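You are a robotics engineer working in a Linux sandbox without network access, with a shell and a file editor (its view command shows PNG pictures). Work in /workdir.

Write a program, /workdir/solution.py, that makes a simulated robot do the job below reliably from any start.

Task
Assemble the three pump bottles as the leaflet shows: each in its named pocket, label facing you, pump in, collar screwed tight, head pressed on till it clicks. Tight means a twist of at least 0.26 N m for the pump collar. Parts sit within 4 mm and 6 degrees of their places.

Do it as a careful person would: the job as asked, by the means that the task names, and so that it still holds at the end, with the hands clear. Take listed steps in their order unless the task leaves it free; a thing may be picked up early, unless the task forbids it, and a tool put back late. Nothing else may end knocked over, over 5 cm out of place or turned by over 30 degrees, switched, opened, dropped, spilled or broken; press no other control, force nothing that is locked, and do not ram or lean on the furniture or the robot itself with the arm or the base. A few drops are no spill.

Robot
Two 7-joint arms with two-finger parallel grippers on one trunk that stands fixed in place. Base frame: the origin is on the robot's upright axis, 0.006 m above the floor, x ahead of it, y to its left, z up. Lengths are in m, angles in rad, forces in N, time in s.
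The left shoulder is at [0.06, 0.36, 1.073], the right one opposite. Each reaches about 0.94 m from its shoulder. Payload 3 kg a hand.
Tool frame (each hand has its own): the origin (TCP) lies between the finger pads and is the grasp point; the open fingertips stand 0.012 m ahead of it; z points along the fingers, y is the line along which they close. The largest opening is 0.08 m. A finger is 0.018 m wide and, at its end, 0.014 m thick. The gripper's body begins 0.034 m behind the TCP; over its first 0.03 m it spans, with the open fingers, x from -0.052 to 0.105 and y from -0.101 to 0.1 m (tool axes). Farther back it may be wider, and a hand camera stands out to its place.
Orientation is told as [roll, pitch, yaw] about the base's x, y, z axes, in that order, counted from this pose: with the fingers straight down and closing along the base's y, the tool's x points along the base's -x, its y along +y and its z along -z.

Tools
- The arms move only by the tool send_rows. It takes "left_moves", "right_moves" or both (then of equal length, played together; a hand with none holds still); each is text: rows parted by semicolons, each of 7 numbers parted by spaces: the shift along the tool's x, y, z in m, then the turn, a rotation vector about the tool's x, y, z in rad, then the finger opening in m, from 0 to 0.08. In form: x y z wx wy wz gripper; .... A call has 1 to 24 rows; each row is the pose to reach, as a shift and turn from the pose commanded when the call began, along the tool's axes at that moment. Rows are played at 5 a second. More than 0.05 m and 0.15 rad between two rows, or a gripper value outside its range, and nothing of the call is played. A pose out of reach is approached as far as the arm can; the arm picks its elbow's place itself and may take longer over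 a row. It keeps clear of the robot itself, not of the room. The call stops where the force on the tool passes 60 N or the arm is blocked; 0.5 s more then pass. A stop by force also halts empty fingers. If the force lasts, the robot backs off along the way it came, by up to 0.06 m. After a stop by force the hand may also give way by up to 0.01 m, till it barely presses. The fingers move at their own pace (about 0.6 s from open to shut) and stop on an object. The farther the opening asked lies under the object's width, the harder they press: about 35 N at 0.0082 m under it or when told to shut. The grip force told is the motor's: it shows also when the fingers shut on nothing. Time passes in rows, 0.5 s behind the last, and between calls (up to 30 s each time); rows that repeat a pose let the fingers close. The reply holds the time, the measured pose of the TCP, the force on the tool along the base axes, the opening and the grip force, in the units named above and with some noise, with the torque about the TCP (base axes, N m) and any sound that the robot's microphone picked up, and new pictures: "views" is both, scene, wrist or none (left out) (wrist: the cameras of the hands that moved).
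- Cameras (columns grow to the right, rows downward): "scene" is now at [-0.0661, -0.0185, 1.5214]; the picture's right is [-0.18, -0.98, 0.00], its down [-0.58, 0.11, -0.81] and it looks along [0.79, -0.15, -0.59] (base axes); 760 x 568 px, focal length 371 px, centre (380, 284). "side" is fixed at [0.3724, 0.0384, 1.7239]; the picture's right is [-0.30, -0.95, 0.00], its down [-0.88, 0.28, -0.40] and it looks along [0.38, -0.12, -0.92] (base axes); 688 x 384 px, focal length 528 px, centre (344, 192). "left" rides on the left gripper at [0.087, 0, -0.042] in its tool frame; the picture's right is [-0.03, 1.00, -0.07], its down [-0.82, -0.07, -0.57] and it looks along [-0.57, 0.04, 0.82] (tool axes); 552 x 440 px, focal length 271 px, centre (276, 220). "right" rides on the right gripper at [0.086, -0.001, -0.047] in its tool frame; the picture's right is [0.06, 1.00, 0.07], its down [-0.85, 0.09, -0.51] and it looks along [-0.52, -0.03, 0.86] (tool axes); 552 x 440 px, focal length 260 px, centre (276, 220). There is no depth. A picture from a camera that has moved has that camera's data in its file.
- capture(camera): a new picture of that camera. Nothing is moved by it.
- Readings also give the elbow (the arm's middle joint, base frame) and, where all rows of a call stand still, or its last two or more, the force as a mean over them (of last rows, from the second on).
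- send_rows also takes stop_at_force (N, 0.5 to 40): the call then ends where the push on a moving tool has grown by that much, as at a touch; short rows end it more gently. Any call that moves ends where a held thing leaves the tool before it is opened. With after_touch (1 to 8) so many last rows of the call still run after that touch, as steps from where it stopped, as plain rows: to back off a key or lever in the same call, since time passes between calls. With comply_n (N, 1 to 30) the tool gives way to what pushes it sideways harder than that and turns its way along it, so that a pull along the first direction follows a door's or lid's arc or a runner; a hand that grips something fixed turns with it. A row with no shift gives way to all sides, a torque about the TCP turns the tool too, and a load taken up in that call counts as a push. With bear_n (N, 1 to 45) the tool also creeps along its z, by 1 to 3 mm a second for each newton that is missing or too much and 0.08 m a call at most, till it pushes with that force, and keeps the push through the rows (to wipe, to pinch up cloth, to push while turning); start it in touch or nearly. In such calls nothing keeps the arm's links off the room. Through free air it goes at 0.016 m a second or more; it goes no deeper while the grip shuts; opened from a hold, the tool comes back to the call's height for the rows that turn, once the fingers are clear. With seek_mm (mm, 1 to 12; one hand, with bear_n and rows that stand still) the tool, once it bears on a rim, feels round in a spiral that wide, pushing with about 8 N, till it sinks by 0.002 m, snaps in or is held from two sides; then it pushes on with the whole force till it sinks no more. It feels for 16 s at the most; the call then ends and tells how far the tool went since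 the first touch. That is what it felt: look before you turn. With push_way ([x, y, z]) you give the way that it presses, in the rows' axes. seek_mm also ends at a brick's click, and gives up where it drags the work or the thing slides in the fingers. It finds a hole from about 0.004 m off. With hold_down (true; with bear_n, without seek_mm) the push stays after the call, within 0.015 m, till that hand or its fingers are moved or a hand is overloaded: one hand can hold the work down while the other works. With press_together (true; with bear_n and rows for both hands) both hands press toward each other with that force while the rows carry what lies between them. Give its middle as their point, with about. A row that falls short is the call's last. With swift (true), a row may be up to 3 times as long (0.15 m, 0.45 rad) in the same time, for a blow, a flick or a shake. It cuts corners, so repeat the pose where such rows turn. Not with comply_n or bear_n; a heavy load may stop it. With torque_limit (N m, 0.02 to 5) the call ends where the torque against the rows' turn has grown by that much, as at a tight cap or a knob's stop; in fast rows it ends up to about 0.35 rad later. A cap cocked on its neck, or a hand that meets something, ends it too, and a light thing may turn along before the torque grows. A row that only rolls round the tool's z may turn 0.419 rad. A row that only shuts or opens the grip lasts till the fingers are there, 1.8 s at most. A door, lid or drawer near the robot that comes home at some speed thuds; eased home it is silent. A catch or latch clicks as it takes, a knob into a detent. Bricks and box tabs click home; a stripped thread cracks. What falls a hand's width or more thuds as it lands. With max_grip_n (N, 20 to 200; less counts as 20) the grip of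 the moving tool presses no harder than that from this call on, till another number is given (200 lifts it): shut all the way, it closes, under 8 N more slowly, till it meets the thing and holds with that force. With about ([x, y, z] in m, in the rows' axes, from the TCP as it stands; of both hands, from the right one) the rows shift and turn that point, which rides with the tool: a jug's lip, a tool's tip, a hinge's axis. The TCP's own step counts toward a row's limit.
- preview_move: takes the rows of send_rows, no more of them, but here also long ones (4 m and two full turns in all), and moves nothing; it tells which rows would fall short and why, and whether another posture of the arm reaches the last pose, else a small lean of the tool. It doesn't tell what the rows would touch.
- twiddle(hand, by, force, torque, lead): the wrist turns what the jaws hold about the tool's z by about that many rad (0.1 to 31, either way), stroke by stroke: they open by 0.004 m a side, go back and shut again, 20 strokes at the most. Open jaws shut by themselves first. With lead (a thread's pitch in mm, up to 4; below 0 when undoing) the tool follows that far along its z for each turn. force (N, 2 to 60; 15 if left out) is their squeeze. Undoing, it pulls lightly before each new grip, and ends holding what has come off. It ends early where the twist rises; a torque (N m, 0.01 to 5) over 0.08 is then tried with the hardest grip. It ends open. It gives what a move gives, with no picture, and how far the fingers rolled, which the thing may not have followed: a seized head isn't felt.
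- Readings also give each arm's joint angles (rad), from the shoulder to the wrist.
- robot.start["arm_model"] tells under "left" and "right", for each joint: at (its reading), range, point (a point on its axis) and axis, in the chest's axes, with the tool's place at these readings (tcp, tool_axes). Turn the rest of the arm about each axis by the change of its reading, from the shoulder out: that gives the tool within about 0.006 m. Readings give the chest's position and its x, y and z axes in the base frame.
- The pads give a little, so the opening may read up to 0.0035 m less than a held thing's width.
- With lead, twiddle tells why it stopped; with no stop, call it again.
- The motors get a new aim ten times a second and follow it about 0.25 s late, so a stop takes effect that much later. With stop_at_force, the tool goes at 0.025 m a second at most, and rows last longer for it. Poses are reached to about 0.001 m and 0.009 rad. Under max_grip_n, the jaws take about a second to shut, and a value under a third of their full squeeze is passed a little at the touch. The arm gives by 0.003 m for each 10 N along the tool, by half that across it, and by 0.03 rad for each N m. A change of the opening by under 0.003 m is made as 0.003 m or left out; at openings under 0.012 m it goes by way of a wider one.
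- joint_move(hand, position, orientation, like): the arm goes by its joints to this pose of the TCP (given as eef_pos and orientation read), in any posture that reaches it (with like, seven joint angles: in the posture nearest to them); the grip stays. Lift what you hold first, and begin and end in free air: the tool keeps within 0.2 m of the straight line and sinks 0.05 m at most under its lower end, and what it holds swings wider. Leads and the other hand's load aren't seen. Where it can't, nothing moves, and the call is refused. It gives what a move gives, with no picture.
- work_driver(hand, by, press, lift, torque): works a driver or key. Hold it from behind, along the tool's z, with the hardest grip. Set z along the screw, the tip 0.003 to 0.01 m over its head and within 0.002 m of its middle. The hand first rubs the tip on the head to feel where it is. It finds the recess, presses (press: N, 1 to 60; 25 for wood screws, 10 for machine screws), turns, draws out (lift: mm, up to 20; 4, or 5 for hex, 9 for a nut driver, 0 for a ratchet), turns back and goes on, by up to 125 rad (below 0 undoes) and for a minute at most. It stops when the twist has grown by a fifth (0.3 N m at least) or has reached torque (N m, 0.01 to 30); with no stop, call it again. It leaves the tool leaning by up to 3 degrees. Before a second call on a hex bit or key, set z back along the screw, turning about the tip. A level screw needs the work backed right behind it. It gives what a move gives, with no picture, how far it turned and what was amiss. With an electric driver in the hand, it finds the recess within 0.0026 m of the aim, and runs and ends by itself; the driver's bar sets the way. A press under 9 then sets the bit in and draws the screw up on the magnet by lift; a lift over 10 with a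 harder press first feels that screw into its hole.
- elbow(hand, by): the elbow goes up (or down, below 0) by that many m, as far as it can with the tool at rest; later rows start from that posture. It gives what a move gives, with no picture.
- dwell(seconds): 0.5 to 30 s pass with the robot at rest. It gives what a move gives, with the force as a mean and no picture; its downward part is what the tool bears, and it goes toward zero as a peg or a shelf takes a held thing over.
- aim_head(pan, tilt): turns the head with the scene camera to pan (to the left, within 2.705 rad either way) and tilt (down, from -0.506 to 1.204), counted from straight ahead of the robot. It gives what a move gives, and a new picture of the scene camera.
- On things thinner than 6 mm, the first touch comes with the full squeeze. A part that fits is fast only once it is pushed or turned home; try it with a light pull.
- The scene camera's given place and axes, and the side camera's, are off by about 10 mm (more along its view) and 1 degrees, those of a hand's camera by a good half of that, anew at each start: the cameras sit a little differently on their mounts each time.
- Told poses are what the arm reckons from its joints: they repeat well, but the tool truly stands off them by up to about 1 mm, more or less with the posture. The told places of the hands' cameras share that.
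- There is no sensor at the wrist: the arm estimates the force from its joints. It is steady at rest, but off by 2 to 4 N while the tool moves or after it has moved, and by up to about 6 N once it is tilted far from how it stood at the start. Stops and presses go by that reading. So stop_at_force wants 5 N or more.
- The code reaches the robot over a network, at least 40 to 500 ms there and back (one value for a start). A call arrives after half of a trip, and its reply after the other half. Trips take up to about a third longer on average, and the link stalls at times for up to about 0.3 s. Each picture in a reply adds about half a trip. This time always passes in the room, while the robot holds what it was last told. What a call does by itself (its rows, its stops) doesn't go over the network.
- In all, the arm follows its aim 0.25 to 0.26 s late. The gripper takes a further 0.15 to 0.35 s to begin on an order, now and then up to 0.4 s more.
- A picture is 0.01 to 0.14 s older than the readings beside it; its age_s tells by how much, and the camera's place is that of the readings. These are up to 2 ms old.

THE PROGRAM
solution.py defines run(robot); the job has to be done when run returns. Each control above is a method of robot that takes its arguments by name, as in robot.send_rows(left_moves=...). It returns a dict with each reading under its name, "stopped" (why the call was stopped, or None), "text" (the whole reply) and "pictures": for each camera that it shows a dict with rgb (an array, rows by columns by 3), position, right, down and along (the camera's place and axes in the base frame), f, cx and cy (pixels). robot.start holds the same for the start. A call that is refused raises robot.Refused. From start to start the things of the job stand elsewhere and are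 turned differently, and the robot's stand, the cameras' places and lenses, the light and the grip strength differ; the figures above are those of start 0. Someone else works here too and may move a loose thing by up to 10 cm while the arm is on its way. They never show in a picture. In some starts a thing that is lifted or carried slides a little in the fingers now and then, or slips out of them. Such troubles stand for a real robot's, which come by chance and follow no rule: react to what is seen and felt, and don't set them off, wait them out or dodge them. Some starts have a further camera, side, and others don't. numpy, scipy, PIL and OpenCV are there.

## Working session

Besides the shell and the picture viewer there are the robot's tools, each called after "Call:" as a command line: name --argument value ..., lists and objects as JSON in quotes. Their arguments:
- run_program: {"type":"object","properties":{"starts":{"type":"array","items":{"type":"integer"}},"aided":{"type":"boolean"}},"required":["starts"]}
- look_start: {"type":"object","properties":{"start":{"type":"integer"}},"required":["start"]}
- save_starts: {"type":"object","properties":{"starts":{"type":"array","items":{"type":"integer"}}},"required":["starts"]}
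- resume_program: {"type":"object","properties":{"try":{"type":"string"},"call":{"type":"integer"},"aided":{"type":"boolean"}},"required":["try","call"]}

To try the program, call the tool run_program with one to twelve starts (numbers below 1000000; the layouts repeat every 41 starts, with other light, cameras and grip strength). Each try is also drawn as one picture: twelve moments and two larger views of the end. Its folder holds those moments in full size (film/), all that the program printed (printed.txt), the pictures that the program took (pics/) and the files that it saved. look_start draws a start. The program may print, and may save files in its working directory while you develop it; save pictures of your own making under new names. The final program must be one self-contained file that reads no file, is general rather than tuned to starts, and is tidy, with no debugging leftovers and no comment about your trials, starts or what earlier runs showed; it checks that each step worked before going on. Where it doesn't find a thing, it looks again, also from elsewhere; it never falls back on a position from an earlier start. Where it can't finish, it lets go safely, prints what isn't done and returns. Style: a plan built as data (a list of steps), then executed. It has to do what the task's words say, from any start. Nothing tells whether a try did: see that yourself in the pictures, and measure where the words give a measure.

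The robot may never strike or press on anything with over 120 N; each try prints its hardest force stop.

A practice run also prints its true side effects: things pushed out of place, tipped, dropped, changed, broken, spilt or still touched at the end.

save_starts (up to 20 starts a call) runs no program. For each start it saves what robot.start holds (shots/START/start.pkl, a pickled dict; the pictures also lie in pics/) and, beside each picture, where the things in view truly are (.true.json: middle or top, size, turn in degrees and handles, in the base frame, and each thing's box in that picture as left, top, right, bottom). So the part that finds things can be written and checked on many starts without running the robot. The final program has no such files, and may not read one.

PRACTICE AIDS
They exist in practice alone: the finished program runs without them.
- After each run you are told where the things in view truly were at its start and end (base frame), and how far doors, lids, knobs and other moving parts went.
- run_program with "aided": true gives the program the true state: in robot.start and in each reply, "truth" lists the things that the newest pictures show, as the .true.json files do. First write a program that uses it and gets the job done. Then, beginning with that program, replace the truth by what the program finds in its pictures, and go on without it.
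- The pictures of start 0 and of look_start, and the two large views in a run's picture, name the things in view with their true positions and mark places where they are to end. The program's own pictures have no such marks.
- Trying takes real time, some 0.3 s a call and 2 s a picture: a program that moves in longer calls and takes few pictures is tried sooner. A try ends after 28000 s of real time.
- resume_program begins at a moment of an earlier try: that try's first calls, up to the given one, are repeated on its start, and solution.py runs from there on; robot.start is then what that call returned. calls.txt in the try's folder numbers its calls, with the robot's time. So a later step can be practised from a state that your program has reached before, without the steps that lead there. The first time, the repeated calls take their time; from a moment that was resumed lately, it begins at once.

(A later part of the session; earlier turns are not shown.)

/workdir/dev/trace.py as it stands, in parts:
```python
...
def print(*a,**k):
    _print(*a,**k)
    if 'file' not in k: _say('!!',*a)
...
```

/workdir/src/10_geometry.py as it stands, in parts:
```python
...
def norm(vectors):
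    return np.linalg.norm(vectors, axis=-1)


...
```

```bash
cd /workdir && cat src/20_arm.py
```

```text
# ---------------------------------------------------------------- one arm

WIDE_OPEN, STEP_DOWN = 0.08, 0.02
ROWS_PER_CALL, ROWS_TO_NOTICE_SLIP = 24, 4
STILL = (np.zeros(3), np.zeros(3))


class Arm:
    """Moves one hand to poses in the base frame and knows what it can reach."""

    def __init__(self, robot, side):
        self.robot, self.side, self.reply = robot, side, robot.start
        self.sign = 1 if side == "left" else -1
        self.home, self.gate = (tool_pose((ahead, 0.42 * self.sign, 1.1)) for ahead in (0.42, 0.56))
        self.opening = min(self.width, WIDE_OPEN)
        self.aim = self.pose
        self.held = self.held_pose = self.transfer = None
        self.wary = self.steadying = False

        model = robot.start["arm_model"][side]
        joints, tcp = np.array(model["point"]), np.array(model["tcp"])
        tool_z = np.array(model["tool_axes"])[2]
        self.shoulder = joints[0] + robot.start["chest position"]
        self.upper_arm = norm(joints[3] - joints[0])
        self.forearm = norm(joints[5] - joints[3])
        self.hand_length = (tcp - joints[5]) @ tool_z
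        self.wrist_offset = norm(np.cross(tcp - joints[5], tool_z))
        self.roll_middle = self.sign * np.mean(model["range"][6])
        self.roll_span = np.ptp(model["range"][6]) / 2

        self.told_mount = inverse(self.pose) @ camera_pose(robot.start["pictures"][side])
        self.mount_error = np.zeros(6)
        self.balance = None

    def reading(self, name):
        return np.array(self.reply[f"{self.side}_{name}"], float)

    @property
    def pose(self):
        turn = Rotation.from_euler("xyz", self.reading("orientation")).as_rotvec()
        return pose(self.reading("eef_pos"), turn) @ FINGERS_DOWN

    @property
    def width(self):
        return float(self.reading("width"))

    @property
    def twist(self):
        """The torque against a clockwise turn about the upright."""
        return self.reading("moment")[2]

    @property
    def mount(self):
        """The camera's pose in the tool frame."""
        return self.told_mount @ pose(self.mount_error[:3], self.mount_error[3:])

    def strain(self, poses):
        """How near tool poses are to the arm's limits, elbow up: 0 is easy, over 1 impossible."""
        tool_x, tool_y, tool_z, tcp = (poses[..., :3, column] for column in range(4))
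        neck = tcp - self.hand_length * tool_z
        toward = self.shoulder - neck
        wrist = neck + self.wrist_offset * unit(toward - dot(toward, tool_z)[..., None] * tool_z)
        span = norm(wrist - self.shoulder)
        along = unit(wrist - self.shoulder)
        ahead = (span ** 2 + self.upper_arm ** 2 - self.forearm ** 2) / (2 * span)
        rise = np.sqrt(np.maximum(self.upper_arm ** 2 - ahead ** 2, 0))
        elbow = self.shoulder + ahead[..., None] * along + rise[..., None] * unit(Z - along[..., 2:] * along)
        roll = np.arctan2(dot(elbow - neck, tool_y), dot(elbow - neck, tool_x))
        forearm = neck - elbow
        strains = [1 - (self.upper_arm + self.forearm - 0.004 - span) / 0.035,
                   1 - (span - 0.27) / 0.05,
                   1 - (self.roll_span - 0.25 - abs(wrap(roll - self.roll_middle))) / 0.6,
                   1 - (angle_between(forearm, tool_z) - 0.3) / 0.3,
                   1 - (2.0 - angle_between(np.cross(forearm, tool_z), np.cross(Z, forearm))) / 0.4,
                   1 - (1.3 - angle_between(tool_z, -Z)) / 0.4]
        return np.maximum(np.max(strains, axis=0), 0)

    def attitude(self, frame):
        """Split a tool pose into its tilt and its yaw, the yaw unwound into the wrist's range."""
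        tilt = swing(-Z, frame[:3, 2])
        yaw = yaw_of(pose(turn=-tilt) @ frame @ inverse(FINGERS_DOWN))
        middle = self.easy_yaw(frame[:3, 3])
        return tilt, middle + wrap(yaw - middle)

    def easy_yaw(self, at):
        """The yaw that leaves the wrist in the middle of its range."""
        return self.bearing(at) + self.roll_middle

    def bearing(self, at):
        return np.arctan2(at[1] - self.shoulder[1], at[0] - self.shoulder[0])

    def line(self, start, goal, step=0.04, turn=0.14):
        """Poses along a straight line, turning the way that the wrist allows."""
        (tilt0, yaw0), (tilt1, yaw1) = self.attitude(start), self.attitude(goal)
        shift = goal[:3, 3] - start[:3, 3]
        angle = np.hypot(abs(yaw1 - yaw0) + norm(np.cross(tilt0, tilt1)) / 2, norm(tilt1 - tilt0))
        count = max(1, int(np.ceil(max(norm(shift) / step, -shift[2] / STEP_DOWN, angle / turn))))
        return [pose(start[:3, 3] + part * shift, tilt0 + part * (tilt1 - tilt0))
                @ tool_pose((0, 0, 0), yaw0 + part * (yaw1 - yaw0))
                for part in np.arange(1, count + 1) / count]

    def lines(self, corners, step=0.04, turn=0.14):
        """Poses along straight lines, with a short rest at each corner."""
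        return [each for start, goal in zip(corners, corners[1:])
                for each in (*self.line(start, goal, step, turn), goal)][:-1]

    def send(self, rows, **options):
        """Play rows of (shift, turn) in the tool's axes; returns why they stopped, or None."""
        text = "; ".join(" ".join(f"{value:.5f}" for value in (*shift, *turn, self.opening))
                         for shift, turn in rows)
        try:
            self.reply = self.robot.send_rows(**{f"{self.side}_moves": text}, **options)
        except self.robot.Refused as refusal:
            raise Trouble(f"a move was refused ({refusal})") from refusal
        path = np.array([self.aim @ pose(*row) for row in (STILL, *rows)])
        self.follow_aim(pose(*rows[-1]), not self.reply["stopped"] and "bear_n" not in options)
        if self.held is not None:
            held = self.held
            held.pose = self.pose @ self.held_pose
            if self.width < 0.002 or self.reading("finger_force") < 3:
                reached = norm(path[:, :3, 3] - self.pose[:3, 3]).argmin()
                held.pose = path[max(reached - ROWS_TO_NOTICE_SLIP, 0)] @ self.held_pose
                self.held, held.lost = None, True
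                raise Trouble(f"the {held.name} slipped out of the fingers")
        return self.reply["stopped"]

    def follow_aim(self, played, as_asked):
        """Keep an estimate of the commanded pose, from which the next rows count."""
        error = inverse(self.pose) @ self.aim @ played
        trust = 0.6 * (as_asked and self.is_at(self.aim @ played))
        self.aim = self.pose @ pose(trust * ramp(norm(played[:3, 3]), 0.3, 0) * error[:3, 3], trust * turn_of(error))

    def play(self, poses, **options):
        while poses:
            back = inverse(self.aim)
            rows = [((back @ each)[:3, 3], turn_of(back @ each)) for each in poses[:ROWS_PER_CALL]]
            rows = rows[:1] + list(itertools.takewhile(lambda row: norm(row[1]) < 2.9, rows[1:]))
            poses = poses[len(rows):]
            stopped = self.send(rows, **options)
            if stopped:
                return stopped
        return None

    def is_at(self, goal, within=0.008):
        error = inverse(goal) @ self.pose
        return norm(error[:3, 3]) < within and norm(turn_of(error)) < 10 * within

    def move(self, *goals, step=0.04):
        """Go through free air by straight lines; once the hand has been stopped, slowly and by touch."""
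        stopped = self.play(self.lines((self.pose, *goals), step), **({"stop_at_force": 15} if self.wary else {}))
        self.wary |= bool(stopped)
        if stopped or not self.is_at(goals[-1]):
            raise Trouble(f"the {self.side} hand did not get to its place ({stopped or 'it fell short'})")

    def settle(self, goal):
        """Go to a pose nearby and take out what is left of the error."""
        for within in (0.0006, 0.0008, 0.001):
            if not self.is_at(goal, within):
                self.move(goal, step=0.01)

    def feel(self, goal, force=8, step=0.005):
        """Go toward a pose till the hand touches something; tells whether it did.

        The force estimate jumps as the arm sets off, so a light touch right at the start is tried again.
        """
        start = self.pose
        stopped = self.play(self.line(start, goal, step), stop_at_force=force)
        if stopped and force < 10 and self.is_at(start, 0.001):
            stopped = self.play(self.line(start, goal, step), stop_at_force=force)
        return bool(stopped)

    def reach(self, goal, name):
        """Bring the open fingers around a thing, by touch."""
        if all(self.feel(goal) and not self.is_at(goal, 0.002) for _ in range(2)):
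            raise Trouble(f"the fingers met something on their way to the {name}")

    def seek(self):
        """Bear down lightly and feel round for a hole."""
        self.send([STILL] * 4, bear_n=6, seek_mm=4, push_way=[float(value) for value in -self.pose[2, :3]])

    def shove(self, step):
        """Press down hard, slanting against the arm's outward give; tells whether a click was heard."""
        here = self.pose
        self.feel(shifted(here, -0.047 * (Z + 0.1 * level(self.bearing(here[:3, 3])))), 40, step)
        return "snap" in str(self.reply.get("heard"))

    def roll_to(self, goal):
        """Turn the empty hand briskly about its own axis, and go on to a pose close by."""
        angle = self.attitude(self.aim)[1] - self.attitude(goal)[1]
        turns = np.linspace(0, angle, int(abs(angle) / 0.4) + 2)[1:]
        if self.play([self.aim @ pose(turn=turn * Z) for turn in turns] + [goal]) or not self.is_at(goal):
            raise Trouble(f"the {self.side} hand cannot turn back")

    def grip(self, width, name):
        self.opening = 0.0
        self.send([STILL])
        if not -0.006 < self.width - width < 0.003:
            raise Trouble(f"the fingers did not close on the {name}")

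    def release(self):
        self.held, self.steadying, self.opening = None, False, self.opening or min(self.width + 0.026, WIDE_OPEN)
        self.send([STILL])

    def fold(self):
        """Go home from the gate by the joints, so that the elbow does not swing out to the side."""
        in_one_plane = self.reading("joint angles") * (0, 1, 0, 1, 0, 1, 0)
        try:
            self.reply = self.robot.joint_move(hand=self.side, position=self.home[:3, 3].tolist(),
                                               orientation=[0.0, 0.0, 0.0], like=in_one_plane.tolist())
        except self.robot.Refused:
            self.move(self.home, step=0.01)
        self.aim = self.pose

    def keep_elbow_up(self):
        sag = self.shoulder[2] + 0.08 - self.reading("elbow")[2]
        if sag > 0 and self.strain(self.pose) < 0.2:
            self.reply = self.robot.elbow(hand=self.side, by=float(sag + 0.1))

    def picture(self):
        return View(self, self.robot.capture(camera=self.side)["pictures"][self.side])


def camera_pose(picture):
    axes = np.stack([picture["right"], picture["down"], picture["along"]], axis=1)
    return pose(picture["position"], Rotation.from_matrix(axes).as_rotvec())
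```

```bash
cd /workdir && cat src/50_plan.py; cat dev/trace.py; cat tr.sh t2.sh resume.sh build.sh
```

```text
# ---------------------------------------------------------------- choosing grips, ways and places

FACING_ROBOT = -np.pi / 2
HOVER = 0.07
LEANS = (0, 0.1, -0.1, 0.2, -0.2, 0.3, -0.3, 0.4, -0.4)
SLANTS = (0, 0.6, -0.6)
MOST_STRAIN, AWKWARD = 0.95, 6.0


@dataclass(frozen=True)
class Hold:
    """Where the fingers take a part: the TCP, yaw and lean of the tool in the part's frame, and the width there.

    A makeshift hold only serves to set the part down somewhere else.
    """
    at: tuple
    yaw: float
    width: float
    cost: float = 0.0
    makeshift: bool = False
    lean: float = 0.0


@dataclass(frozen=True)
class Handling:
    """How a part is held, how far it rises to come free, and how far it sinks to its seat."""
    holds: list
    spare_opening: float
    lift: float
    entry: float
    lean_cost: float
    slants: tuple = (0,)
    proud: float = 0.004


def handling_of(part):
    size = part.scale
    if part.shape is HOLDER:
        height = HOLDER_TOP * size - 0.008
        walls = [Hold((0, side * 0.0363 * size, height), yaw, 0.0193 * size) for side in SIDES for yaw in (0, np.pi)]
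        dividers = [Hold((side * POCKET_PITCH * size / 2, 0, height), way * np.pi / 2, 0.0307 * size)
                    for side in SIDES for way in SIDES]
        return Handling(walls + dividers, 0.02, 0.035, 0.035, 1.5, proud=0.012)
    if part.shape is PUMP:
        length = TUBE_LENGTH * size + 0.012
        return Handling([Hold((0, 0, PUMP_GRIP), yaw, 0.0132 * size) for yaw in ALL_ROUND], 0.02, length, length, 6)
    if part.shape is COLLAR:
        holds = [Hold((0, 0, height), yaw, COLLAR_WIDTH * size, cost)
                 for height, cost in ((0.017, 0), (0.011 * size + 0.0135, 2)) for yaw in ALL_ROUND]
        return Handling(holds, 0.009, 0, (STEM_TOP + COLLAR_LOOSE) * size + 0.008, 3, SLANTS, 0.007)
    if part.shape is HEAD:
        holds = [Hold((0, 0, height), side * np.pi / 2 + skew, HEAD_WIDTH * size, cost + abs(skew) + (side < 0))
                 for height, cost in ((HEAD_GRIP * size, 0), (0.011 * size + 0.0135, 1))
                 for side in SIDES for skew in (0, 0.25, -0.25, 0.5, -0.5)]
        holds += [Hold((0, -out * size, HEAD_GRIP * size), yaw + side * np.pi / 2, width * size, 1, True)
                  for out, width, yaws in ((0, HEAD_WIDTH + 0.002, (0.62, -0.62, 0.8, -0.8)), (0.029, 0.008, (0,)),
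                                           (0.013, 0.05, np.pi / 2 + np.linspace(-0.36, 0.36, 5)))
                  for side in SIDES for yaw in yaws]
        return Handling(holds, 0.009, 0, HEAD_DEPTH * size + 0.008, 3, SLANTS, 0.011)
    entry = (HOLDER_TOP - POCKET_FLOOR) * size + 0.012
    if part.lying:
        holds = [Hold(size * (height * Z - 0.012 * np.sign(lean) * level(yaw)), yaw, 0.052 * size, 0, True, lean)
                 for height, leans in ((0.088, (0.8, -1.15)), (0.06, (1.6, -1.6)), (0.03, (1.6, -1.6)))
                 for lean in leans for yaw in ALL_ROUND[::6]]
        return Handling(holds, 0.02, HOVER, entry, 2)
    holds = [Hold((0, 0, BOTTLE_TOP * size + 0.001), yaw, NECK_WIDTH * size) for yaw in ALL_ROUND]
    return Handling(holds, 0.02, 0.04, entry, 5)


@dataclass
class Seat:
    """Where a part belongs: a pose in the frame of its support, or in the base frame."""
    support: Thing
    offset: np.ndarray

    @property
    def pose(self):
        return self.support.pose @ self.offset if self.support else self.offset


@dataclass
class Transfer:
    """A way to bring a part to its seat: tool is the grip in the part's frame, path the hand's way out from it."""
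    cost: float
    arm: Arm
    tool: np.ndarray
    width: float
    opening: float
    way: np.ndarray
    path: list
    origin: Seat
    seat: Seat = None


def strain_cost(strain):
    return np.where(strain > MOST_STRAIN, np.inf, strain ** 2)


def gap_cost(gap):
    return np.where(gap < 0, np.inf, 3 * ramp(gap, 0.012, 0) ** 3 + 3 * ramp(gap, 0.003, 0))


def path_cost(bench, arm, path, opening, ignored):
    cost = strain_cost(arm.strain(np.array(path)).max())
    if np.isinf(cost) or not bench.within_span(path[0]):
        return np.inf
    aside = abs(wrap(arm.attitude(path[0])[1] - arm.bearing(path[0][:3, 3])))
    return float(cost + 0.05 * aside + gap_cost(bench.clearance(path, opening, ignored).min()))


def rising(tool, height, way=Z, step=0.025):
    return [shifted(tool, part * way) for part in np.linspace(0, height, int(height / step) + 2)]


def picks(bench, arm, part, lean, ignored, makeshift=False):
    """The ways in which a hand with this lean can take a part from where it is."""
    handling = handling_of(part)
    for hold in handling.holds:
        tool, opening = tool_pose(hold.at, hold.yaw, hold.lean + lean), hold.width + handling.spare_opening
        grip = part.pose @ tool
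        if hold.makeshift > makeshift or np.isinf(path_cost(bench, arm, [grip], opening, ignored)):
            continue
        options, doubt = [], 2 * sum(norm(turn_of(inverse(tool) @ failed)) < 0.25 for failed in part.failed_grips)
        for slant in handling.slants:
            way = unit(Z + slant * np.cross(grip[:3, 1], Z))
            path = rising(grip, max(HOVER, handling.lift), way, 0.004 if slant else 0.025)
            path += rising(path[-1], 0.05)[1:] if slant else []
            cost = path_cost(bench, arm, path, opening, ignored) + 0.3 * abs(slant) + doubt
            options.append(Transfer(cost + hold.cost + handling.lean_cost * abs(lean), arm, tool, hold.width,
                                    opening, way, path, Seat(None, part.pose)))
            if cost < 0.3:
                break
        best = min(options, key=lambda option: option.cost)
        if np.isfinite(best.cost):
            yield best


def plan_transfer(bench, arms, part, seat):
    """The easiest way to bring a part onto a seat, or None."""
    handling, ignored = handling_of(part), [part, seat.support]
    if seat.support not in (None, bench.holder):
        ignored += bench.load(seat.support)
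    best, place_costs = None, {}
    for lean, arm in itertools.product(LEANS, arms):
        if best and best.cost < handling.lean_cost * abs(lean):
            break
        for pick in picks(bench, arm, part, lean, (part,), seat.support is None):
            for turn in (0,) if part.shape.period else ALL_ROUND:
                tool = seat.pose @ pose(turn=turn * Z) @ pick.tool
                key = arm, tuple(np.round(tool, 4).flat)
                if key not in place_costs:
                    path = rising(tool, handling.entry if seat.support else 2 * HOVER)
                    place_costs[key] = path_cost(bench, arm, path, pick.opening, ignored)
                if pick.cost + place_costs[key] < (best.cost if best else np.inf):
                    best = replace(pick, cost=pick.cost + place_costs[key],
                                   seat=Seat(seat.support, seat.offset @ pose(turn=turn * Z)))
    return best


def can_go_on(bench, arms, part, stop, seat):
    """Whether a part could easily be brought from another pose to its seat or, if it lay there, be stood up."""
    actual, part.pose = part.pose, stop
    seats = [Seat(None, upright(*part.at[:2], bench.table, yaw)) for yaw in ALL_ROUND[::3]] if part.lying else [seat]
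    easy = any(getattr(plan_transfer(bench, arms, part, each), "cost", np.inf) < 4 for each in seats)
    part.pose = actual
    return easy


def plan_stopover(bench, arms, part, seat):
    """A free spot on the table or on a tray where a part can be set down and taken anew, or None."""
    spots = np.vstack([GROUND[::12, ::12][bench.room[::12, ::12] > 0.045] + bench.table * Z, bench.bottle_spots,
                       bench.tray.to_base([(x, -0.06, TRAY_FLOOR) for x in np.linspace(-0.07, 0.07, 5)])])
    handiness = norm(spots - part.at) + spots[:, 0] - np.minimum(norm(spots - bench.holder.at), 0.25)
    spots = spots[np.argsort(handiness)]
    for stance, radius in [(pose(), 0.044), (part.tipped(), 0.075)][:1 + part.lying]:
        free = spots[bench.free_radius(spots, part) > radius][:10]
        transfers = (plan_transfer(bench, arms, part, Seat(None, upright(*spot, yaw_of(seat.pose) + turn) @ stance))
                     for turn in (0, 1.6, -1.6, 3.1, 0.8, -0.8, 2.4, -2.4) for spot in free)
        useful = (each for each in transfers if each and can_go_on(bench, arms, part, each.seat.pose, seat))
        best = min(itertools.islice(useful, 5), key=lambda transfer: transfer.cost, default=None)
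        if best:
            return best.seat
    return None


def plan_rake(bench, arm, pump_pose, collar, goal):
    """Tool poses that put the tip of a held pump into a collar, draw it to a point and come out."""
    pump, options = Thing("pump", PUMP, pump_pose, bench.scale), []
    for turn, lean in itertools.product((0, 0.25, -0.25, 0.5, -0.5), (0.45, 0.6, 0.75)):
        tool = tool_pose((0, 0, 0), yaw_of(bench.tray.pose) + np.pi / 2 + turn, lean)
        axis, near_tip = (tool @ pump_pose)[:3, 2], carry(tool @ pump_pose, (0.009 - TUBE_LENGTH * bench.scale) * Z)
        corners = [shifted(tool, at + 0.0155 * bench.scale * Z - near_tip + out * axis)
                   for at, out in ((goal, 0.04), (collar.at, 0.02), (collar.at, 0), (goal, 0), (goal, 0.04))]
        path = np.array(arm.lines(corners, 0.02))
        gap = bench.clearance(path, 0.013, (collar, arm.held), pump).min()
        options.append((strain_cost(arm.strain(path).max()) + gap_cost(gap) + 2 * (1 - axis[2]) + abs(turn), corners))
    cost, corners = min(options, key=lambda option: option[0])
    if np.isinf(cost):
        raise OutOfReach(f"not even a tube reaches the {collar.name}")
    return corners


def rake_goal(bench, arms, collar, seat):
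    """The nearest point on the tray to which a collar can slide and from which it can be taken."""
    goals = bench.tray.to_base([(x, y, TRAY_FLOOR) for x in np.linspace(-0.08, 0.08, 9) for y in (-0.005, -0.025)])
    ways = collar.at + np.linspace(0.2, 1, 9)[:, None, None] * (goals - collar.at)
    tightness = ramp(np.min([bench.free_radius(points, collar) for points in ways], axis=0), 0.025, 0)
    for goal in goals[np.argsort(norm(goals - collar.at) + tightness)]:
        if can_go_on(bench, arms, collar, pose(goal), seat):
            return goal
    raise OutOfReach(f"there is no better place for the {collar.name}")


def reach_cost(arm, points, lean_cost):
    """How hard it is for an arm to work at each of these points."""
    return np.min([strain_cost(arm.strain(np.array([tool_pose(at, arm.bearing(at), lean) for at in points])))
                   + lean_cost * lean for lean in (0, 0.1, 0.2, 0.3)], axis=0)


def crowding_cost(bench, arm, part, feet):
    """How hard it is to pick a part up when a bottle stands at each of these points."""
    ignored = [thing for thing in bench.things if thing is part or bench.tray not in (thing, thing.rests_on)]
    heights, radii = bench.scale * np.array([(0.05, 0.085, 0.13, 0.16), (0.03, 0.03, 0.018, 0.018)])
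    column = feet[:, None] + heights[:, None] * Z
    costs = np.full(len(feet), 5.0)
    for pick in (pick for lean in LEANS[:7] for pick in picks(bench, arm, part, lean, ignored)):
        open_ = costs > pick.cost
        own = np.array([carry(inverse(tool), column[open_]) for tool in pick.path])
        gaps = np.min([prism.distance(own) - radii for prism in HAND_BODY], axis=(0, 1, 3))
        costs[open_] = np.minimum(costs[open_], pick.cost + gap_cost(gaps))
    return costs


def holder_places(bench, left, right):
    """Poses on the bare table in which the holder faces the robot, the handiest first."""
    holder = bench.holder
    outline = holder.scale * HOLDER.points[::5]
    places, costs = [], []
    for yaw in FACING_ROBOT + np.array([0, 0.06, -0.06, 0.12, -0.12, 0.24, -0.24, 0.5, -0.5, 0.8, -0.8]):
        if places and abs(yaw - FACING_ROBOT) > 0.3:
            break
        centres = GROUND[::2][bench.room[::2] > 0.045] + bench.table * Z
        centres = centres[np.all([norm(centres - arm.shoulder) < 0.92 for arm in (left, right)], axis=0)]
        room = bench.room[ground_cells(centres[:, None] + carry(pose(turn=yaw * Z), outline))].min(axis=1)
        places += [upright(*centre, yaw) for centre in centres[room > 0]]
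        costs.extend(3 * abs(yaw - FACING_ROBOT) + 0.025 / room[room > 0])
    if abs(wrap(yaw_of(holder.pose) - FACING_ROBOT)) < 0.1:
        places, costs = places + [holder.pose], costs + [0.3]
    if not places:
        return []
    feet = np.array([carry(place, holder.scale * POCKET_PITCH * np.outer(ROW, X)) for place in places])
    spots, index = np.unique(np.round(feet.reshape(-1, 3) / 0.008) * 0.008, axis=0, return_inverse=True)
    index = index.reshape(-1, 3)
    reach = reach_cost(left, spots + 0.17 * bench.scale * Z, 5) + reach_cost(right, spots + 0.27 * bench.scale * Z, 8)
    costs = costs + np.minimum(reach, 6)[index].sum(axis=1)
    for part in bench.things:
        if part.shape in (COLLAR, HEAD):
            costs += crowding_cost(bench, right, part, spots)[index].max(axis=1)
    return [places[each] for each in np.argsort(costs)]


def within_reach(arm, tool):
    """The tool pose, drawn toward the shoulder as far as it has to be."""
    inward = -level(arm.bearing(tool[:3, 3]))
    return next((each for each in rising(tool, 0.15, inward) if arm.strain(each) < MOST_STRAIN), tool)


def way_out(bench, arm):
    """The direction in which a hand can rise: slanting, if the rack is above it."""
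    others = [thing for thing in bench.things if thing is not bench.tray]
    return max((unit(Z + slant * np.cross(arm.pose[:3, 1], Z)) for slant in SLANTS),
               key=lambda way: min(0, *bench.clearance(rising(arm.pose, HOVER, way)[1:], arm.width, others)))


def route(bench, arm, goal):
    """Corners of a clear way for the hand and its load to a pose, as low as it can be."""
    start = arm.pose

    def gap(*corners):
        path = [corners[0]] + arm.lines(corners, 0.02, 0.14)
        if arm.strain(np.array(path)).max() > max(1, arm.strain(start) + 0.02):
            return -1
        return bench.clearance_of(arm, path)

    ample = min(0.008, gap(start), gap(goal)) - 0.002
    heights = np.arange(min(start[2, 3], goal[2, 3]), max(start[2, 3], goal[2, 3], bench.table + 0.4) + 0.05, 0.02)
    for least, height in itertools.product((ample, min(ample, 0) - 0.001), heights):
        up, over = (within_reach(arm, shifted(end, (height - end[2, 3]) * Z)) if height > end[2, 3] else end
                    for end in (start, goal))
        detours = [[], [tool_pose(end[:3, 3], arm.attitude(end)[1]) for end in (up, over)]]
        if arm.held is bench.holder:
            detours += [[shifted(over, up[:3, 3] - over[:3, 3])], [shifted(up, over[:3, 3] - up[:3, 3])]]
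        for between in detours:
            if gap(up, *between, over) > 0.015 and min(gap(start, up), gap(over, goal)) > least:
                return [each for each in (up, *between, over) if each is not start and each is not goal] + [goal]
    raise Trouble(f"there is no clear way for the {arm.side} hand")


def vantages(bench, arm, target, distance, azimuth, pitch):
    """Poses from which a hand's camera looks at a point, nearest to the wished direction first."""
    mount = arm.mount
    for turn, nod in sorted(itertools.product((0, 0.25, -0.25, 0.5, -0.5), (0, 0.15, -0.15, 0.3, -0.3)), key=norm):
        along = np.sin(pitch + nod) * level(azimuth + turn) - np.cos(pitch + nod) * Z
        tool = tool_pose((0, 0, 0), azimuth + turn, pitch + nod - np.arctan2(-mount[0, 2], mount[2, 2]))
        tool = shifted(tool, target - distance * along - (tool @ mount)[:3, 3])
        inside = tool[0, 3] > 0.33 and bench.within_span(tool)
        if inside and arm.strain(tool) < 0.7 and bench.clearance_of(arm, [tool]) > 0.02:
            yield np.hypot(turn, nod) + arm.strain(tool), tool

# ======== dev only
import pickle as _pk, time as _tm, traceback as _tb, sys as _sys
np.set_printoptions(precision=4,suppress=True,linewidth=200)
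class _T:
    n=0; clock=0; truth=[]; f=None; log=[]; job=None
def _say(*a):
    if _T.f: print(*a,file=_T.f,flush=True)
def _where():
    f=_sys._getframe(2); o=[]
    while f:
        n=f.f_code.co_name
        if n in('carry_out','run'): break
        if n not in('send','play','w') and n[0] not in '<_': o.append(n)
        f=f.f_back
    return '.'.join(o[:3][::-1])
class _Proxy:
    def __init__(s,r): s.r=r; s.start=r.start; s.Refused=r.Refused
    def __getattr__(s,name):
        def call(**k):
            if globals().get('_DROP') and name=='send_rows': _drop(k)
            try: r=getattr(s.r,name)(**k)
            except s.Refused as e: _T.log.append((name,str(e))); _say('REFUSED',e); raise
            _T.n+=1
            _T.log.append((name,{**r,'pictures':{c:{a:b for a,b in p.items() if a!='rgb'} for c,p in r.get('pictures',{}).items()}}))
            if name=='capture': _T.truth=r.get('truth') or []; _say(_T.n,'PIC',k['camera'],_where()); return r
            h=k.get('hand') or('left' if 'left_moves' in k else 'right'); _T.clock=r['clock']
            ex=[l[:110] for l in r['text'].split('\n') if not l.startswith(('clock','left_','right_','chest','stops so far','head pan','left joints','right joints'))]
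            ex=['TOUCH' if 'the push' in e or 'by as much' in e else e for e in ex]
            _say(_T.n,r['clock'],h[0],_where(),r[h+'_eef_pos'],r[h+'_orientation'],'F',r[h+'_ft_force'],'M',r[h+'_moment'][2],'w',r[h+'_width'],round(r[h+'_finger_force']),*ex)
            return r
        return call
_dropped=set()
def _drop(k):
    arm=next((a for a in _T.job.arms if a.held and a.side+'_moves' in k),None)
    f=_sys._getframe(); names=[]
    while f: names.append(f.f_code.co_name); f=f.f_back
    if not arm or arm.held.kind not in _DROP or arm.held.name in _dropped or 'present' not in names: return
    _dropped.add(arm.held.name); rows=[r.split() for r in k[arm.side+'_moves'].split(';')]
    at=np.random.default_rng(int(_T.clock*10)).integers(len(rows)); rows=(rows+[list(rows[-1]) for _ in range(9)])[:min(at+9,24)]
    for r in rows[at:at+3]: r[6]='%.4f'%min(.08,arm.width+.012)
    for i in range(at+7,len(rows)): rows[i]=rows[at+6]
    k[arm.side+'_moves']='; '.join(' '.join(r) for r in rows); _say('DROP',arm.held.name,at,len(rows))
_KEY={'holder':'holder','bottle':'bottle','pump':'dip','collar':'collar','head':'head','tray':'pump tray'}
_MID={'holder':(0,0,.018),'bottle':(0,0,.058),'pump':(0,0,-.036),'collar':(0,0,.0085),'head':(0,-.01275,.011),'tray':(0,0,.06)}
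def _err(t):
    c=t.to_base(_MID[t.kind]); C=[x for x in _T.truth if (t.name.split()[0] if t.kind=='bottle' else _KEY[t.kind]) in x['name']]
    if not C: return 'no truth'
    x=min(C,key=lambda x:norm(c-x['centre']))
    return 'err %s yaw %.0f tilt %.0f/%s'%(((c-x['centre'])*1e3).round(1),np.degrees(wrap(yaw_of(t.pose)-np.radians(x['yaw']))) if t.shape.period else 0,np.degrees(tilt_of(t.pose)),x['tilt'])
def _wrap(o,name,after=None,before=None):
    f=o[name] if isinstance(o,dict) else getattr(o,name)
    def w(*a,**k):
        b=before(*a) if before else None; t=_tm.process_time(); r=f(*a,**k)
        if after: after(r,b,_tm.process_time()-t,*a)
        return r
    o.__setitem__(name,w) if isinstance(o,dict) else setattr(o,name,w)
_wrap(Bench,'spot',lambda r,b,dt,s,t,*a:_say('   spot',t.name,r,'%.2f'%t.agreement,'moved',((t.at-b[:3,3])*1e3).round(1),'%.1f'%np.degrees(wrap(yaw_of(t.pose)-yaw_of(b))),_err(t),'%.1fs'%dt),lambda s,t,*a:t.pose)
def _ih(r,b,dt,s,arm,v):
    d=arm.held_pose@inverse(b); _say('   inhand',arm.held.name,'%.2f'%arm.held.agreement,(d[:3,3]*1e3).round(1),np.degrees(turn_of(d)).round(1),_err(arm.held),'%.1fs'%dt)
_wrap(Bench,'spot_in_hand',_ih,lambda s,arm,v:arm.held_pose)
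_wrap(Bench,'set_height',lambda r,b,dt,s,h,v:_say('   table %.4f seen %.4f scale %.3f'%(h,b,s.scale),[round(x['size'][0]/(.26 if 'holder' in x['name'] else .27),3) for x in _T.truth if 'holder' in x['name'] or x['name']=='pump tray'],*[a.mount_error*1e3 for a in _T.job.arms]),lambda s,h,v:s.table)
_wrap(Bench,'read_label',lambda r,b,dt,s,t,v:_say('   label',t.name,r.round(1)))
_wrap(Bench,'read_plates',lambda r,b,dt,s,v:_say('   plates',r[0].round(1),r[1]))
_wrap(globals(),'plan_transfer',lambda r,b,dt,B,A,p,*a:_say('   plan',p.name,r and '%s cost %.1f lean %.1f at %s way %s'%(r.arm.side,r.cost,tilt_of(r.tool@FINGERS_DOWN),r.tool[:3,3],r.way.round(1)),'%.1fs'%dt))
_wrap(Bench,'spot_on_axis',lambda r,b,dt,s,t,f,v:_say('   axis',t.name,'%.2f'%r.agreement,((r.at-f[:3,3])*1e3).round(1),'%.1f'%np.degrees(yaw_of(inverse(f)@r.pose)),_err(r)))
def _fi(r,b,dt,t,*a):
    if _sys._getframe(2).f_code.co_name=='inspect': _say('   final',t.name,'%.2f'%r.agreement,((r.at-t.at)*1e3).round(1),'%.1f'%np.degrees(yaw_of(inverse(_T.job.bench.holder.pose)@r.pose)),_err(r))
_wrap(globals(),'fitted',_fi)
def _step(job,step):
    _T.job=job; _say('== STEP',PLAN.index(step),step.what,'after call',_T.n)
    if not globals().get('_REPLAY'): _save(job,'state_%02d.pkl'%PLAN.index(step))
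def _shapes(): return {'h':HOLDER,'p':PUMP,'c':COLLAR,'d':HEAD,'t':PUMP_TRAY,**BOTTLES,**{k:v for k,v in globals().items() if isinstance(v,type) and v.__module__==Job.__module__}}
def _save(job,fn):
    K={id(v):k for k,v in _shapes().items()}
    class P(_pk.Pickler):
        def persistent_id(s,o): return 'robot' if isinstance(o,_Proxy) else 'reply' if isinstance(o,dict) and 'pictures' in o else K.get(id(o))
    try: P(open(fn,'wb')).dump(job.__dict__)
    except Exception as e: _say('no state',e)
def _load(fn,robot):
    class U(_pk.Unpickler):
        def persistent_load(s,k): return robot if k=='robot' else robot.start if k=='reply' else _shapes()[k]
    job=Job.__new__(Job); job.__dict__.update(U(fn).load()); job.bench.__dict__.setdefault('bottle_spots',np.array([t.at for t in job.bench.things if t.kind=='bottle' and not t.rests_on]).reshape(-1,3)); return job
_wrap(globals(),'carry_out',None,_step)
_print=print
def print(*a,**k):
    _print(*a,**k)
    if 'file' not in k: _say('!!',*a)
_run=run
def run(robot):
    _T.f=_T.f or open('trace.txt','w')
    try:
        if globals().get('_STATE'):
            import io,base64,zlib
            job=_load(io.BytesIO(zlib.decompress(base64.b64decode(_STATE))),_Proxy(robot))
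            job.glances=itertools.cycle((0,.4,-.4))
            for a in job.arms: a.wary=a.steadying=False; job.__dict__.setdefault('holder_slides',False); a.gate=tool_pose((.56,.42*a.sign,1.1)); a.aim=a.pose; a.opening=0. if a.held else min(a.width,.08)
            if globals().get('_EXTRA'): _T.job=job; _EXTRA(job)
            for step in PLAN[_FROM:_TO]:
                if not carry_out(job,step): break
        else:
            if globals().get('_TO'): del PLAN[_TO:]
            _run(_Proxy(robot))
    except Exception:
        if globals().get('_REPLAY'): raise
        print(_tb.format_exc()[-700:])
    finally:
        if not globals().get('_REPLAY'): _pk.dump((dict(robot.start),_T.log),open('log.pkl','wb'))
    print('clock',_T.clock,'calls',_T.n,'cpu %.0f'%_tm.process_time())
#!/bin/bash
# tr.sh start step [nsteps] [all]
d=$(ls -d /workdir/runs/*_start$1 2>/dev/null| tail -1); [ -d /workdir/runs/$1 ] && d=/workdir/runs/$1
F="travel\|park\|PIC\|\.move\|release\|plan \|\.roll"; [ -n "$4" ] && F="zzz"
sed -n "/== STEP $2 /,/== STEP $(($2+${3:-1})) /p" $d/trace.txt | sed 's/the [a-z]* tool went since the first touch//; s/stopped in row [0-9]* ([a-z]* hand)//; s/; the commanded pose.*//; s/, / /g; s/  */ /g; s/ [0-9.]*s$//' | awk '/PIC/{p=$1} /^ (spot|inhand)/{$0=p $0} {print}' | grep -v "$F" | cut -c1-210
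#!/bin/bash
# t2.sh start pattern before after [nth]
d=$(ls -d /workdir/runs/*_start$1 2>/dev/null| tail -1); [ -d /workdir/runs/$1 ] && d=/workdir/runs/$1
n=$(grep -n -E "$2" $d/trace.txt | sed -n "${5:-1}p" | cut -d: -f1)
sed -n "$((n-$3)),$((n+$4))p" $d/trace.txt | sed -E 's/the [a-z]* tool went since the first touch//; s/stopped in row ([0-9]*) \([a-z]* hand\)/row \1/; s/; the commanded pose.*//; s/,//g; s/  +/ /g; s/ [0-9.]*s$//; s/^([0-9]+) [0-9.]+ ([lr]) [a-z_]*\./\1 \2 /; s/(\[| |-)0\./\1./g' | cut -c1-190
#!/bin/bash
# resume.sh rundir from to
cd /workdir; ./build.sh; python - "$@" >> solution.py <<'PY'
import sys,zlib,base64
d,a,b=sys.argv[1:4]
print('_STATE=%r\n_FROM=%s;_TO=%s'%(base64.b64encode(zlib.compress(open(f'runs/{d}/state_{int(a):02d}.pkl','rb').read(),9)),a,b))
PY
grep "== STEP $2 " runs/$1/trace.txt; wc -c solution.py
#!/bin/bash
cd /workdir; cat src/*.py > solution.py; [ "$1" = final ] || cat dev/trace.py >> solution.py; python -c "import solution"
```

```bash
cd /workdir && ./tr.sh 277 12 1 | head -70; echo ------; ./tr.sh 280 12 1 | head -5; grep -n "does not go home" runs/05*/trace.txt | head -20
```

```text
== STEP 12 lay the right collar on after call 442
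444 spot second collar True 0.76 moved [0. 0. 0.] 0.0 no truth
446 710.8 r take.reach.feel [0.6753 -0.226 0.7655] [0.0 -0.398 -0.211] F [-0.8 -1.1 -0.6] M 0.09 w 0.0426 0
447 712.2 r bring.take.grip [0.6754 -0.2261 0.7651] [0.0 -0.398 -0.211] F [-0.9 -1.1 -1.1] M 0.08 w 0.033 59
450 inhand second collar 0.71 [-3.9 -0.1 2.5] [0. 0. 0.] no truth
450 spot holder True 0.74 moved [ 0.4 -0. 0. ] 0.6 no truth
450 spot blue bottle True 0.70 moved [-0.1 0.1 0. ] 0.0 no truth
452 722.5 r deliver.put.feel [0.6053 -0.0593 0.8903] [-0.003 -0.398 0.014] F [-1.3 -0.8 -0.3] M -0.11 w 0.033 59 TOUCH
453 739.9 r deliver.put.seek [0.605 -0.0597 0.8901] [0.0 -0.405 0.015] F [-0.7 -0.7 3.7] M 0.03 w 0.033 59 : [-0.0004 -0.0006 0.0]
!! Trying to lay the right collar on: the second collar does not go home.
454 743.5 r back_off.feel [0.6056 -0.0602 0.9568] [-0.002 -0.396 0.01] F [-0.2 -0.5 0.3] M 0.13 w 0.033 59
456 inhand second collar 0.72 [ 0.1 -0.4 0.3] [ 0. -0. 0.] no truth
456 spot holder True 0.75 moved [ 0. -0.1 0. ] -0.6 no truth
456 spot blue bottle True 0.71 moved [0. 0.1 0. ] 0.0 no truth
458 749.9 r deliver.put.feel [0.6043 -0.0594 0.8904] [-0.002 -0.396 0.002] F [0.2 -2.7 0.7] M 0.09 w 0.033 59 TOUCH
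459 767.3 r deliver.put.seek [0.6042 -0.0583 0.8904] [0.002 -0.4 -0.019] F [-1.8 -2.8 6.0] M 0.13 w 0.033 59 : [-0.0002 0.0006 0.0002]
!! Trying to lay the right collar on: the second collar does not go home.
460 770.9 r back_off.feel [0.6052 -0.059 0.958] [0.0 -0.396 -0.004] F [0.5 -0.5 -1.1] M -0.01 w 0.033 58
462 inhand second collar 0.71 [-0. 0.2 -0. ] [-0. -0. -0.] no truth
462 spot holder True 0.75 moved [0.3 0.3 0. ] -0.7 no truth
462 spot blue bottle True 0.73 moved [-0. 0.2 0. ] 0.0 no truth
464 777.1 r deliver.put.feel [0.6033 -0.059 0.8906] [0.002 -0.396 -0.005] F [-0.3 -0.3 0.9] M 0.07 w 0.033 59 TOUCH
465 794.6 r deliver.put.seek [0.6034 -0.0594 0.8904] [0.002 -0.401 0.001] F [0.2 0.8 6.6] M -0.01 w 0.033 59 : [-0.0002 -0.0005 -0.0001]
!! Trying to lay the right collar on: the second collar does not go home.
466 798.2 r back_off.feel [0.6031 -0.0596 0.9564] [0.0 -0.396 -0.005] F [0.5 0.2 -0.7] M -0.02 w 0.033 59
468 inhand second collar 0.71 [-0. 0.2 -0.1] [ 0. -0. -0.] no truth
468 spot holder True 0.76 moved [-0.5 -0.5 0. ] -0.2 no truth
468 spot blue bottle True 0.73 moved [-0.3 0.1 0. ] 0.0 no truth
470 804.5 r deliver.put.feel [0.6021 -0.0599 0.8904] [0.0 -0.396 -0.014] F [-0.3 -0.3 1.6] M 0.15 w 0.033 59 TOUCH
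471 821.9 r deliver.put.seek [0.6028 -0.0596 0.8901] [-0.006 -0.402 -0.037] F [-1.4 -1.7 5.7] M 0.11 w 0.033 59 : [0.0005 0.0002 0.0]
!! Trying to lay the right collar on: the second collar does not go home.
472 825.6 r back_off.feel [0.6024 -0.0602 0.9569] [-0.006 -0.396 -0.012] F [0.6 0.7 -1.0] M -0.01 w 0.033 59
474 inhand second collar 0.74 [-0. -0.1 -0.1] [-0. -0. -0.] no truth
474 spot holder True 0.76 moved [-0.1 0.2 0. ] 0.1 no truth
474 spot blue bottle True 0.73 moved [-0.3 0.1 0. ] 0.0 no truth
476 831.9 r deliver.put.feel [0.6023 -0.0594 0.8903] [0.001 -0.4 -0.012] F [-1.3 -1.3 -0.9] M 0.05 w 0.033 59 TOUCH
477 849.1 r deliver.put.seek [0.6027 -0.0591 0.8902] [0.005 -0.4 0.0] F [0.9 -1.1 6.7] M -0.04 w 0.033 59 : [0.0005 0.0001 0.0]
!! Trying to lay the right collar on: the second collar does not go home.
478 852.8 r back_off.feel [0.6021 -0.0599 0.9568] [0.005 -0.393 -0.007] F [0.7 0.5 -1.0] M -0.31 w 0.033 59
480 859.3 r withdraw.put.feel [0.6717 -0.2254 0.7653] [-0.002 -0.4 -0.112] F [1.5 -0.4 0.4] M 0.01 w 0.033 58 TOUCH
483 spot second collar True 0.66 moved [-4.4 0.7 0. ] 0.0 no truth
485 867.7 r withdraw.back_off.feel [0.671 -0.226 0.9049] [-0.002 -0.4 -0.112] F [0.5 -0.5 -2.1] M -0.18 w 0.0591 0
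!! Not done: lay the right collar on; screw the right collar tight; put the left head on; press the left head home; point the left spout to the front; put the middle head on; press the middle head home; point t
!! clock 872.7 calls 487 cpu 52
------
== STEP 12 lay the right collar on after call 405
408 spot second collar True 0.82 moved [-0.1 0. 0. ] 0.0 no truth
410 608.1 r take.reach.feel [0.7166 -0.2933 0.7571] [0.002 -0.298 -0.182] F [-2.6 1.6 0.4] M 0.06 w 0.0471 0
411 609.8 r bring.take.grip [0.7167 -0.2932 0.757] [0.002 -0.298 -0.18] F [-2.7 1.6 0.2] M 0.06 w 0.0372 44
414 inhand second collar 0.73 [-1.5 0.4 -1.6] [ 0. 0. -0.] no truth
runs/051_start277/trace.txt:615:!! Trying to lay the right collar on: the second collar does not go home.
runs/051_start277/trace.txt:625:!! Trying to lay the right collar on: the second collar does not go home.
runs/051_start277/trace.txt:635:!! Trying to lay the right collar on: the second collar does not go home.
runs/051_start277/trace.txt:645:!! Trying to lay the right collar on: the second collar does not go home.
runs/051_start277/trace.txt:655:!! Trying to lay the right collar on: the second collar does not go home.
runs/051_start279/trace.txt:167:!! Trying to put the left pump in: the first pump does not go home.
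runs/051_start280/trace.txt:568:!! Trying to lay the right collar on: the second collar does not go home.
```

```bash
cd /workdir && grep -h "inhand.*collar" runs/05[01]_*/trace.txt | awk '{$1="";$2="";$3=""; print}' | cut -c1-110 | head -150 | awk 'NR%1==0' | sed 's/ yaw.*//' | python3 -c "
import sys,re
rows=[]
for l in sys.stdin:
    n=[float(x) for x in re.findall(r'-?\d+\.?\d*',l)]
    rows.append(n)
import numpy as np
print(len(rows))
for n in rows:
    if abs(n[1])>1 or max(map(abs,n[4:7]))>1: print(n)
"
```

```text
65
[0.49, 1.3, -0.4, 3.1, 0.0, -0.0, 0.0, 0.1]
[0.71, -3.9, -0.1, 2.5, 0.0, 0.0, 0.0, 0.1]
[0.73, -3.2, 0.2, 2.2, 0.0, -0.0, -0.0, 0.1]
[0.69, 1.2, -0.7, -3.0, 0.0, 0.0, -0.0, 0.1]
[0.71, 1.1, 0.0, -2.6, -0.0, 0.0, 0.0, 0.1]
[0.73, -1.5, 0.4, -1.6, 0.0, 0.0, -0.0, 0.1]
```

```bash
cd /workdir && cat > dev/ih.py <<'E'
import re,glob,numpy as np,sys
for f in sorted(glob.glob('/workdir/runs/0[3-9]*_start*/trace.txt')):
    L=open(f).read().split('\n')
    for i,l in enumerate(L):
        if not l.startswith('   inhand'): continue
        n=[float(x) for x in re.findall(r'-?\d+\.?\d*',l)]
        name=' '.join(l.split()[1:3])
        prev=next(m for m in L[i::-1] if re.match(r'\d+ [\d.]+ [lr] ',m))
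        o=[float(x) for x in re.findall(r'\[([^\]]*)\]',prev)[1].split(',')]
        from scipy.spatial.transform import Rotation as R
        M=R.from_euler('xyz',o).as_matrix()@np.diag([-1,1,-1])
        d=M@np.array(n[1:4]); turn=max(map(abs,n[4:7]))
        ax=M[:,0].copy(); ax[2]=0; ax/=np.linalg.norm(ax)
        if abs(d@ax)>1.0 or turn>1:
            nxt=[m for m in L[i:i+14] if m.startswith('!!') or 'seek' in m]
            # contact since grip?
            j=next(k for k in range(i,-1,-1) if '.grip' in L[k] or k==0)
            touched=any('TOUCH' in m or 'stopped' in m for m in L[j:i])
            print(f.split('/')[-2],i,name,n[0],'along %.1f up %.1f turn %s lean %.1f'%(d@ax,d[2],n[4:7] if turn>1 else 0,o[1]),'touched' if touched else '', 'seek' if nxt else '', 'FAIL' if any('!!' in m for m in nxt) else '')
E
python dev/ih.py; grep -c inhand runs/0[3-9]*/trace.txt | awk -F: '{s+=$2} END{print s}'
```

```text
030_start225 447 first collar 0.7 along -3.1 up -1.0 turn 0 lean -0.3   
033_start231 168 green bottle 0.72 along 5.0 up 5.9 turn 0 lean 0.0   
034_start231 610 first head 0.59 along 0.0 up -0.9 turn [-0.0, -1.7, -7.5] lean 0.0   
034_start238 612 first head 0.53 along 2.6 up 0.3 turn 0 lean -0.1   
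034_start238 715 second head 0.59 along 0.2 up 1.8 turn [0.3, 5.2, 1.5] lean -0.2 touched seek FAIL
034_start239 126 blue bottle 0.7 along 5.5 up 5.9 turn 0 lean 0.0   
038_start238 691 second head 0.65 along 3.6 up -0.5 turn 0 lean -0.3   
038_start243 647 third head 0.56 along 0.2 up -2.1 turn [-0.4, -1.4, -9.7] lean 0.0   
038_start243 691 first head 0.59 along 0.1 up -0.3 turn [-0.5, -7.7, -3.6] lean 0.0   
047_start266 524 first collar 0.75 along -4.0 up -1.0 turn 0 lean -0.3  seek 
047_start268 658 third head 0.44 along 0.1 up 0.5 turn [-0.1, -1.7, 13.8] lean -0.0   
047_start268 746 first head 0.53 along 0.3 up -0.6 turn [-0.6, -1.4, -11.1] lean -0.0   
049_start262 126 third collar 0.67 along 1.1 up 1.8 turn 0 lean -0.3   
050_start272 827 first head 0.45 along 0.2 up -0.0 turn [-0.2, -2.0, -14.4] lean -0.1   
050_start273 166 brown bottle 0.64 along 0.1 up -0.9 turn [-0.0, 0.4, 5.4] lean -0.0   
050_start273 726 second head 0.52 along 0.2 up -0.1 turn [-0.3, -1.7, 14.5] lean 0.0   
051_start277 608 second collar 0.71 along -4.6 up -0.8 turn 0 lean -0.4  seek FAIL
051_start278 1024 second collar 0.73 along -3.8 up -0.8 turn 0 lean -0.4   
051_start278 1216 third head 0.53 along 0.2 up -0.3 turn [-0.1, -2.3, 10.9] lean -0.0   
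051_start280 240 first collar 0.69 along 1.2 up 3.0 turn 0 lean 0.0  seek 
051_start280 406 third collar 0.71 along 1.4 up 2.5 turn 0 lean -0.1  seek 
051_start283 138 brown bottle 0.73 along 0.1 up 0.2 turn [-0.2, 0.4, 8.2] lean -0.0   
1008
```

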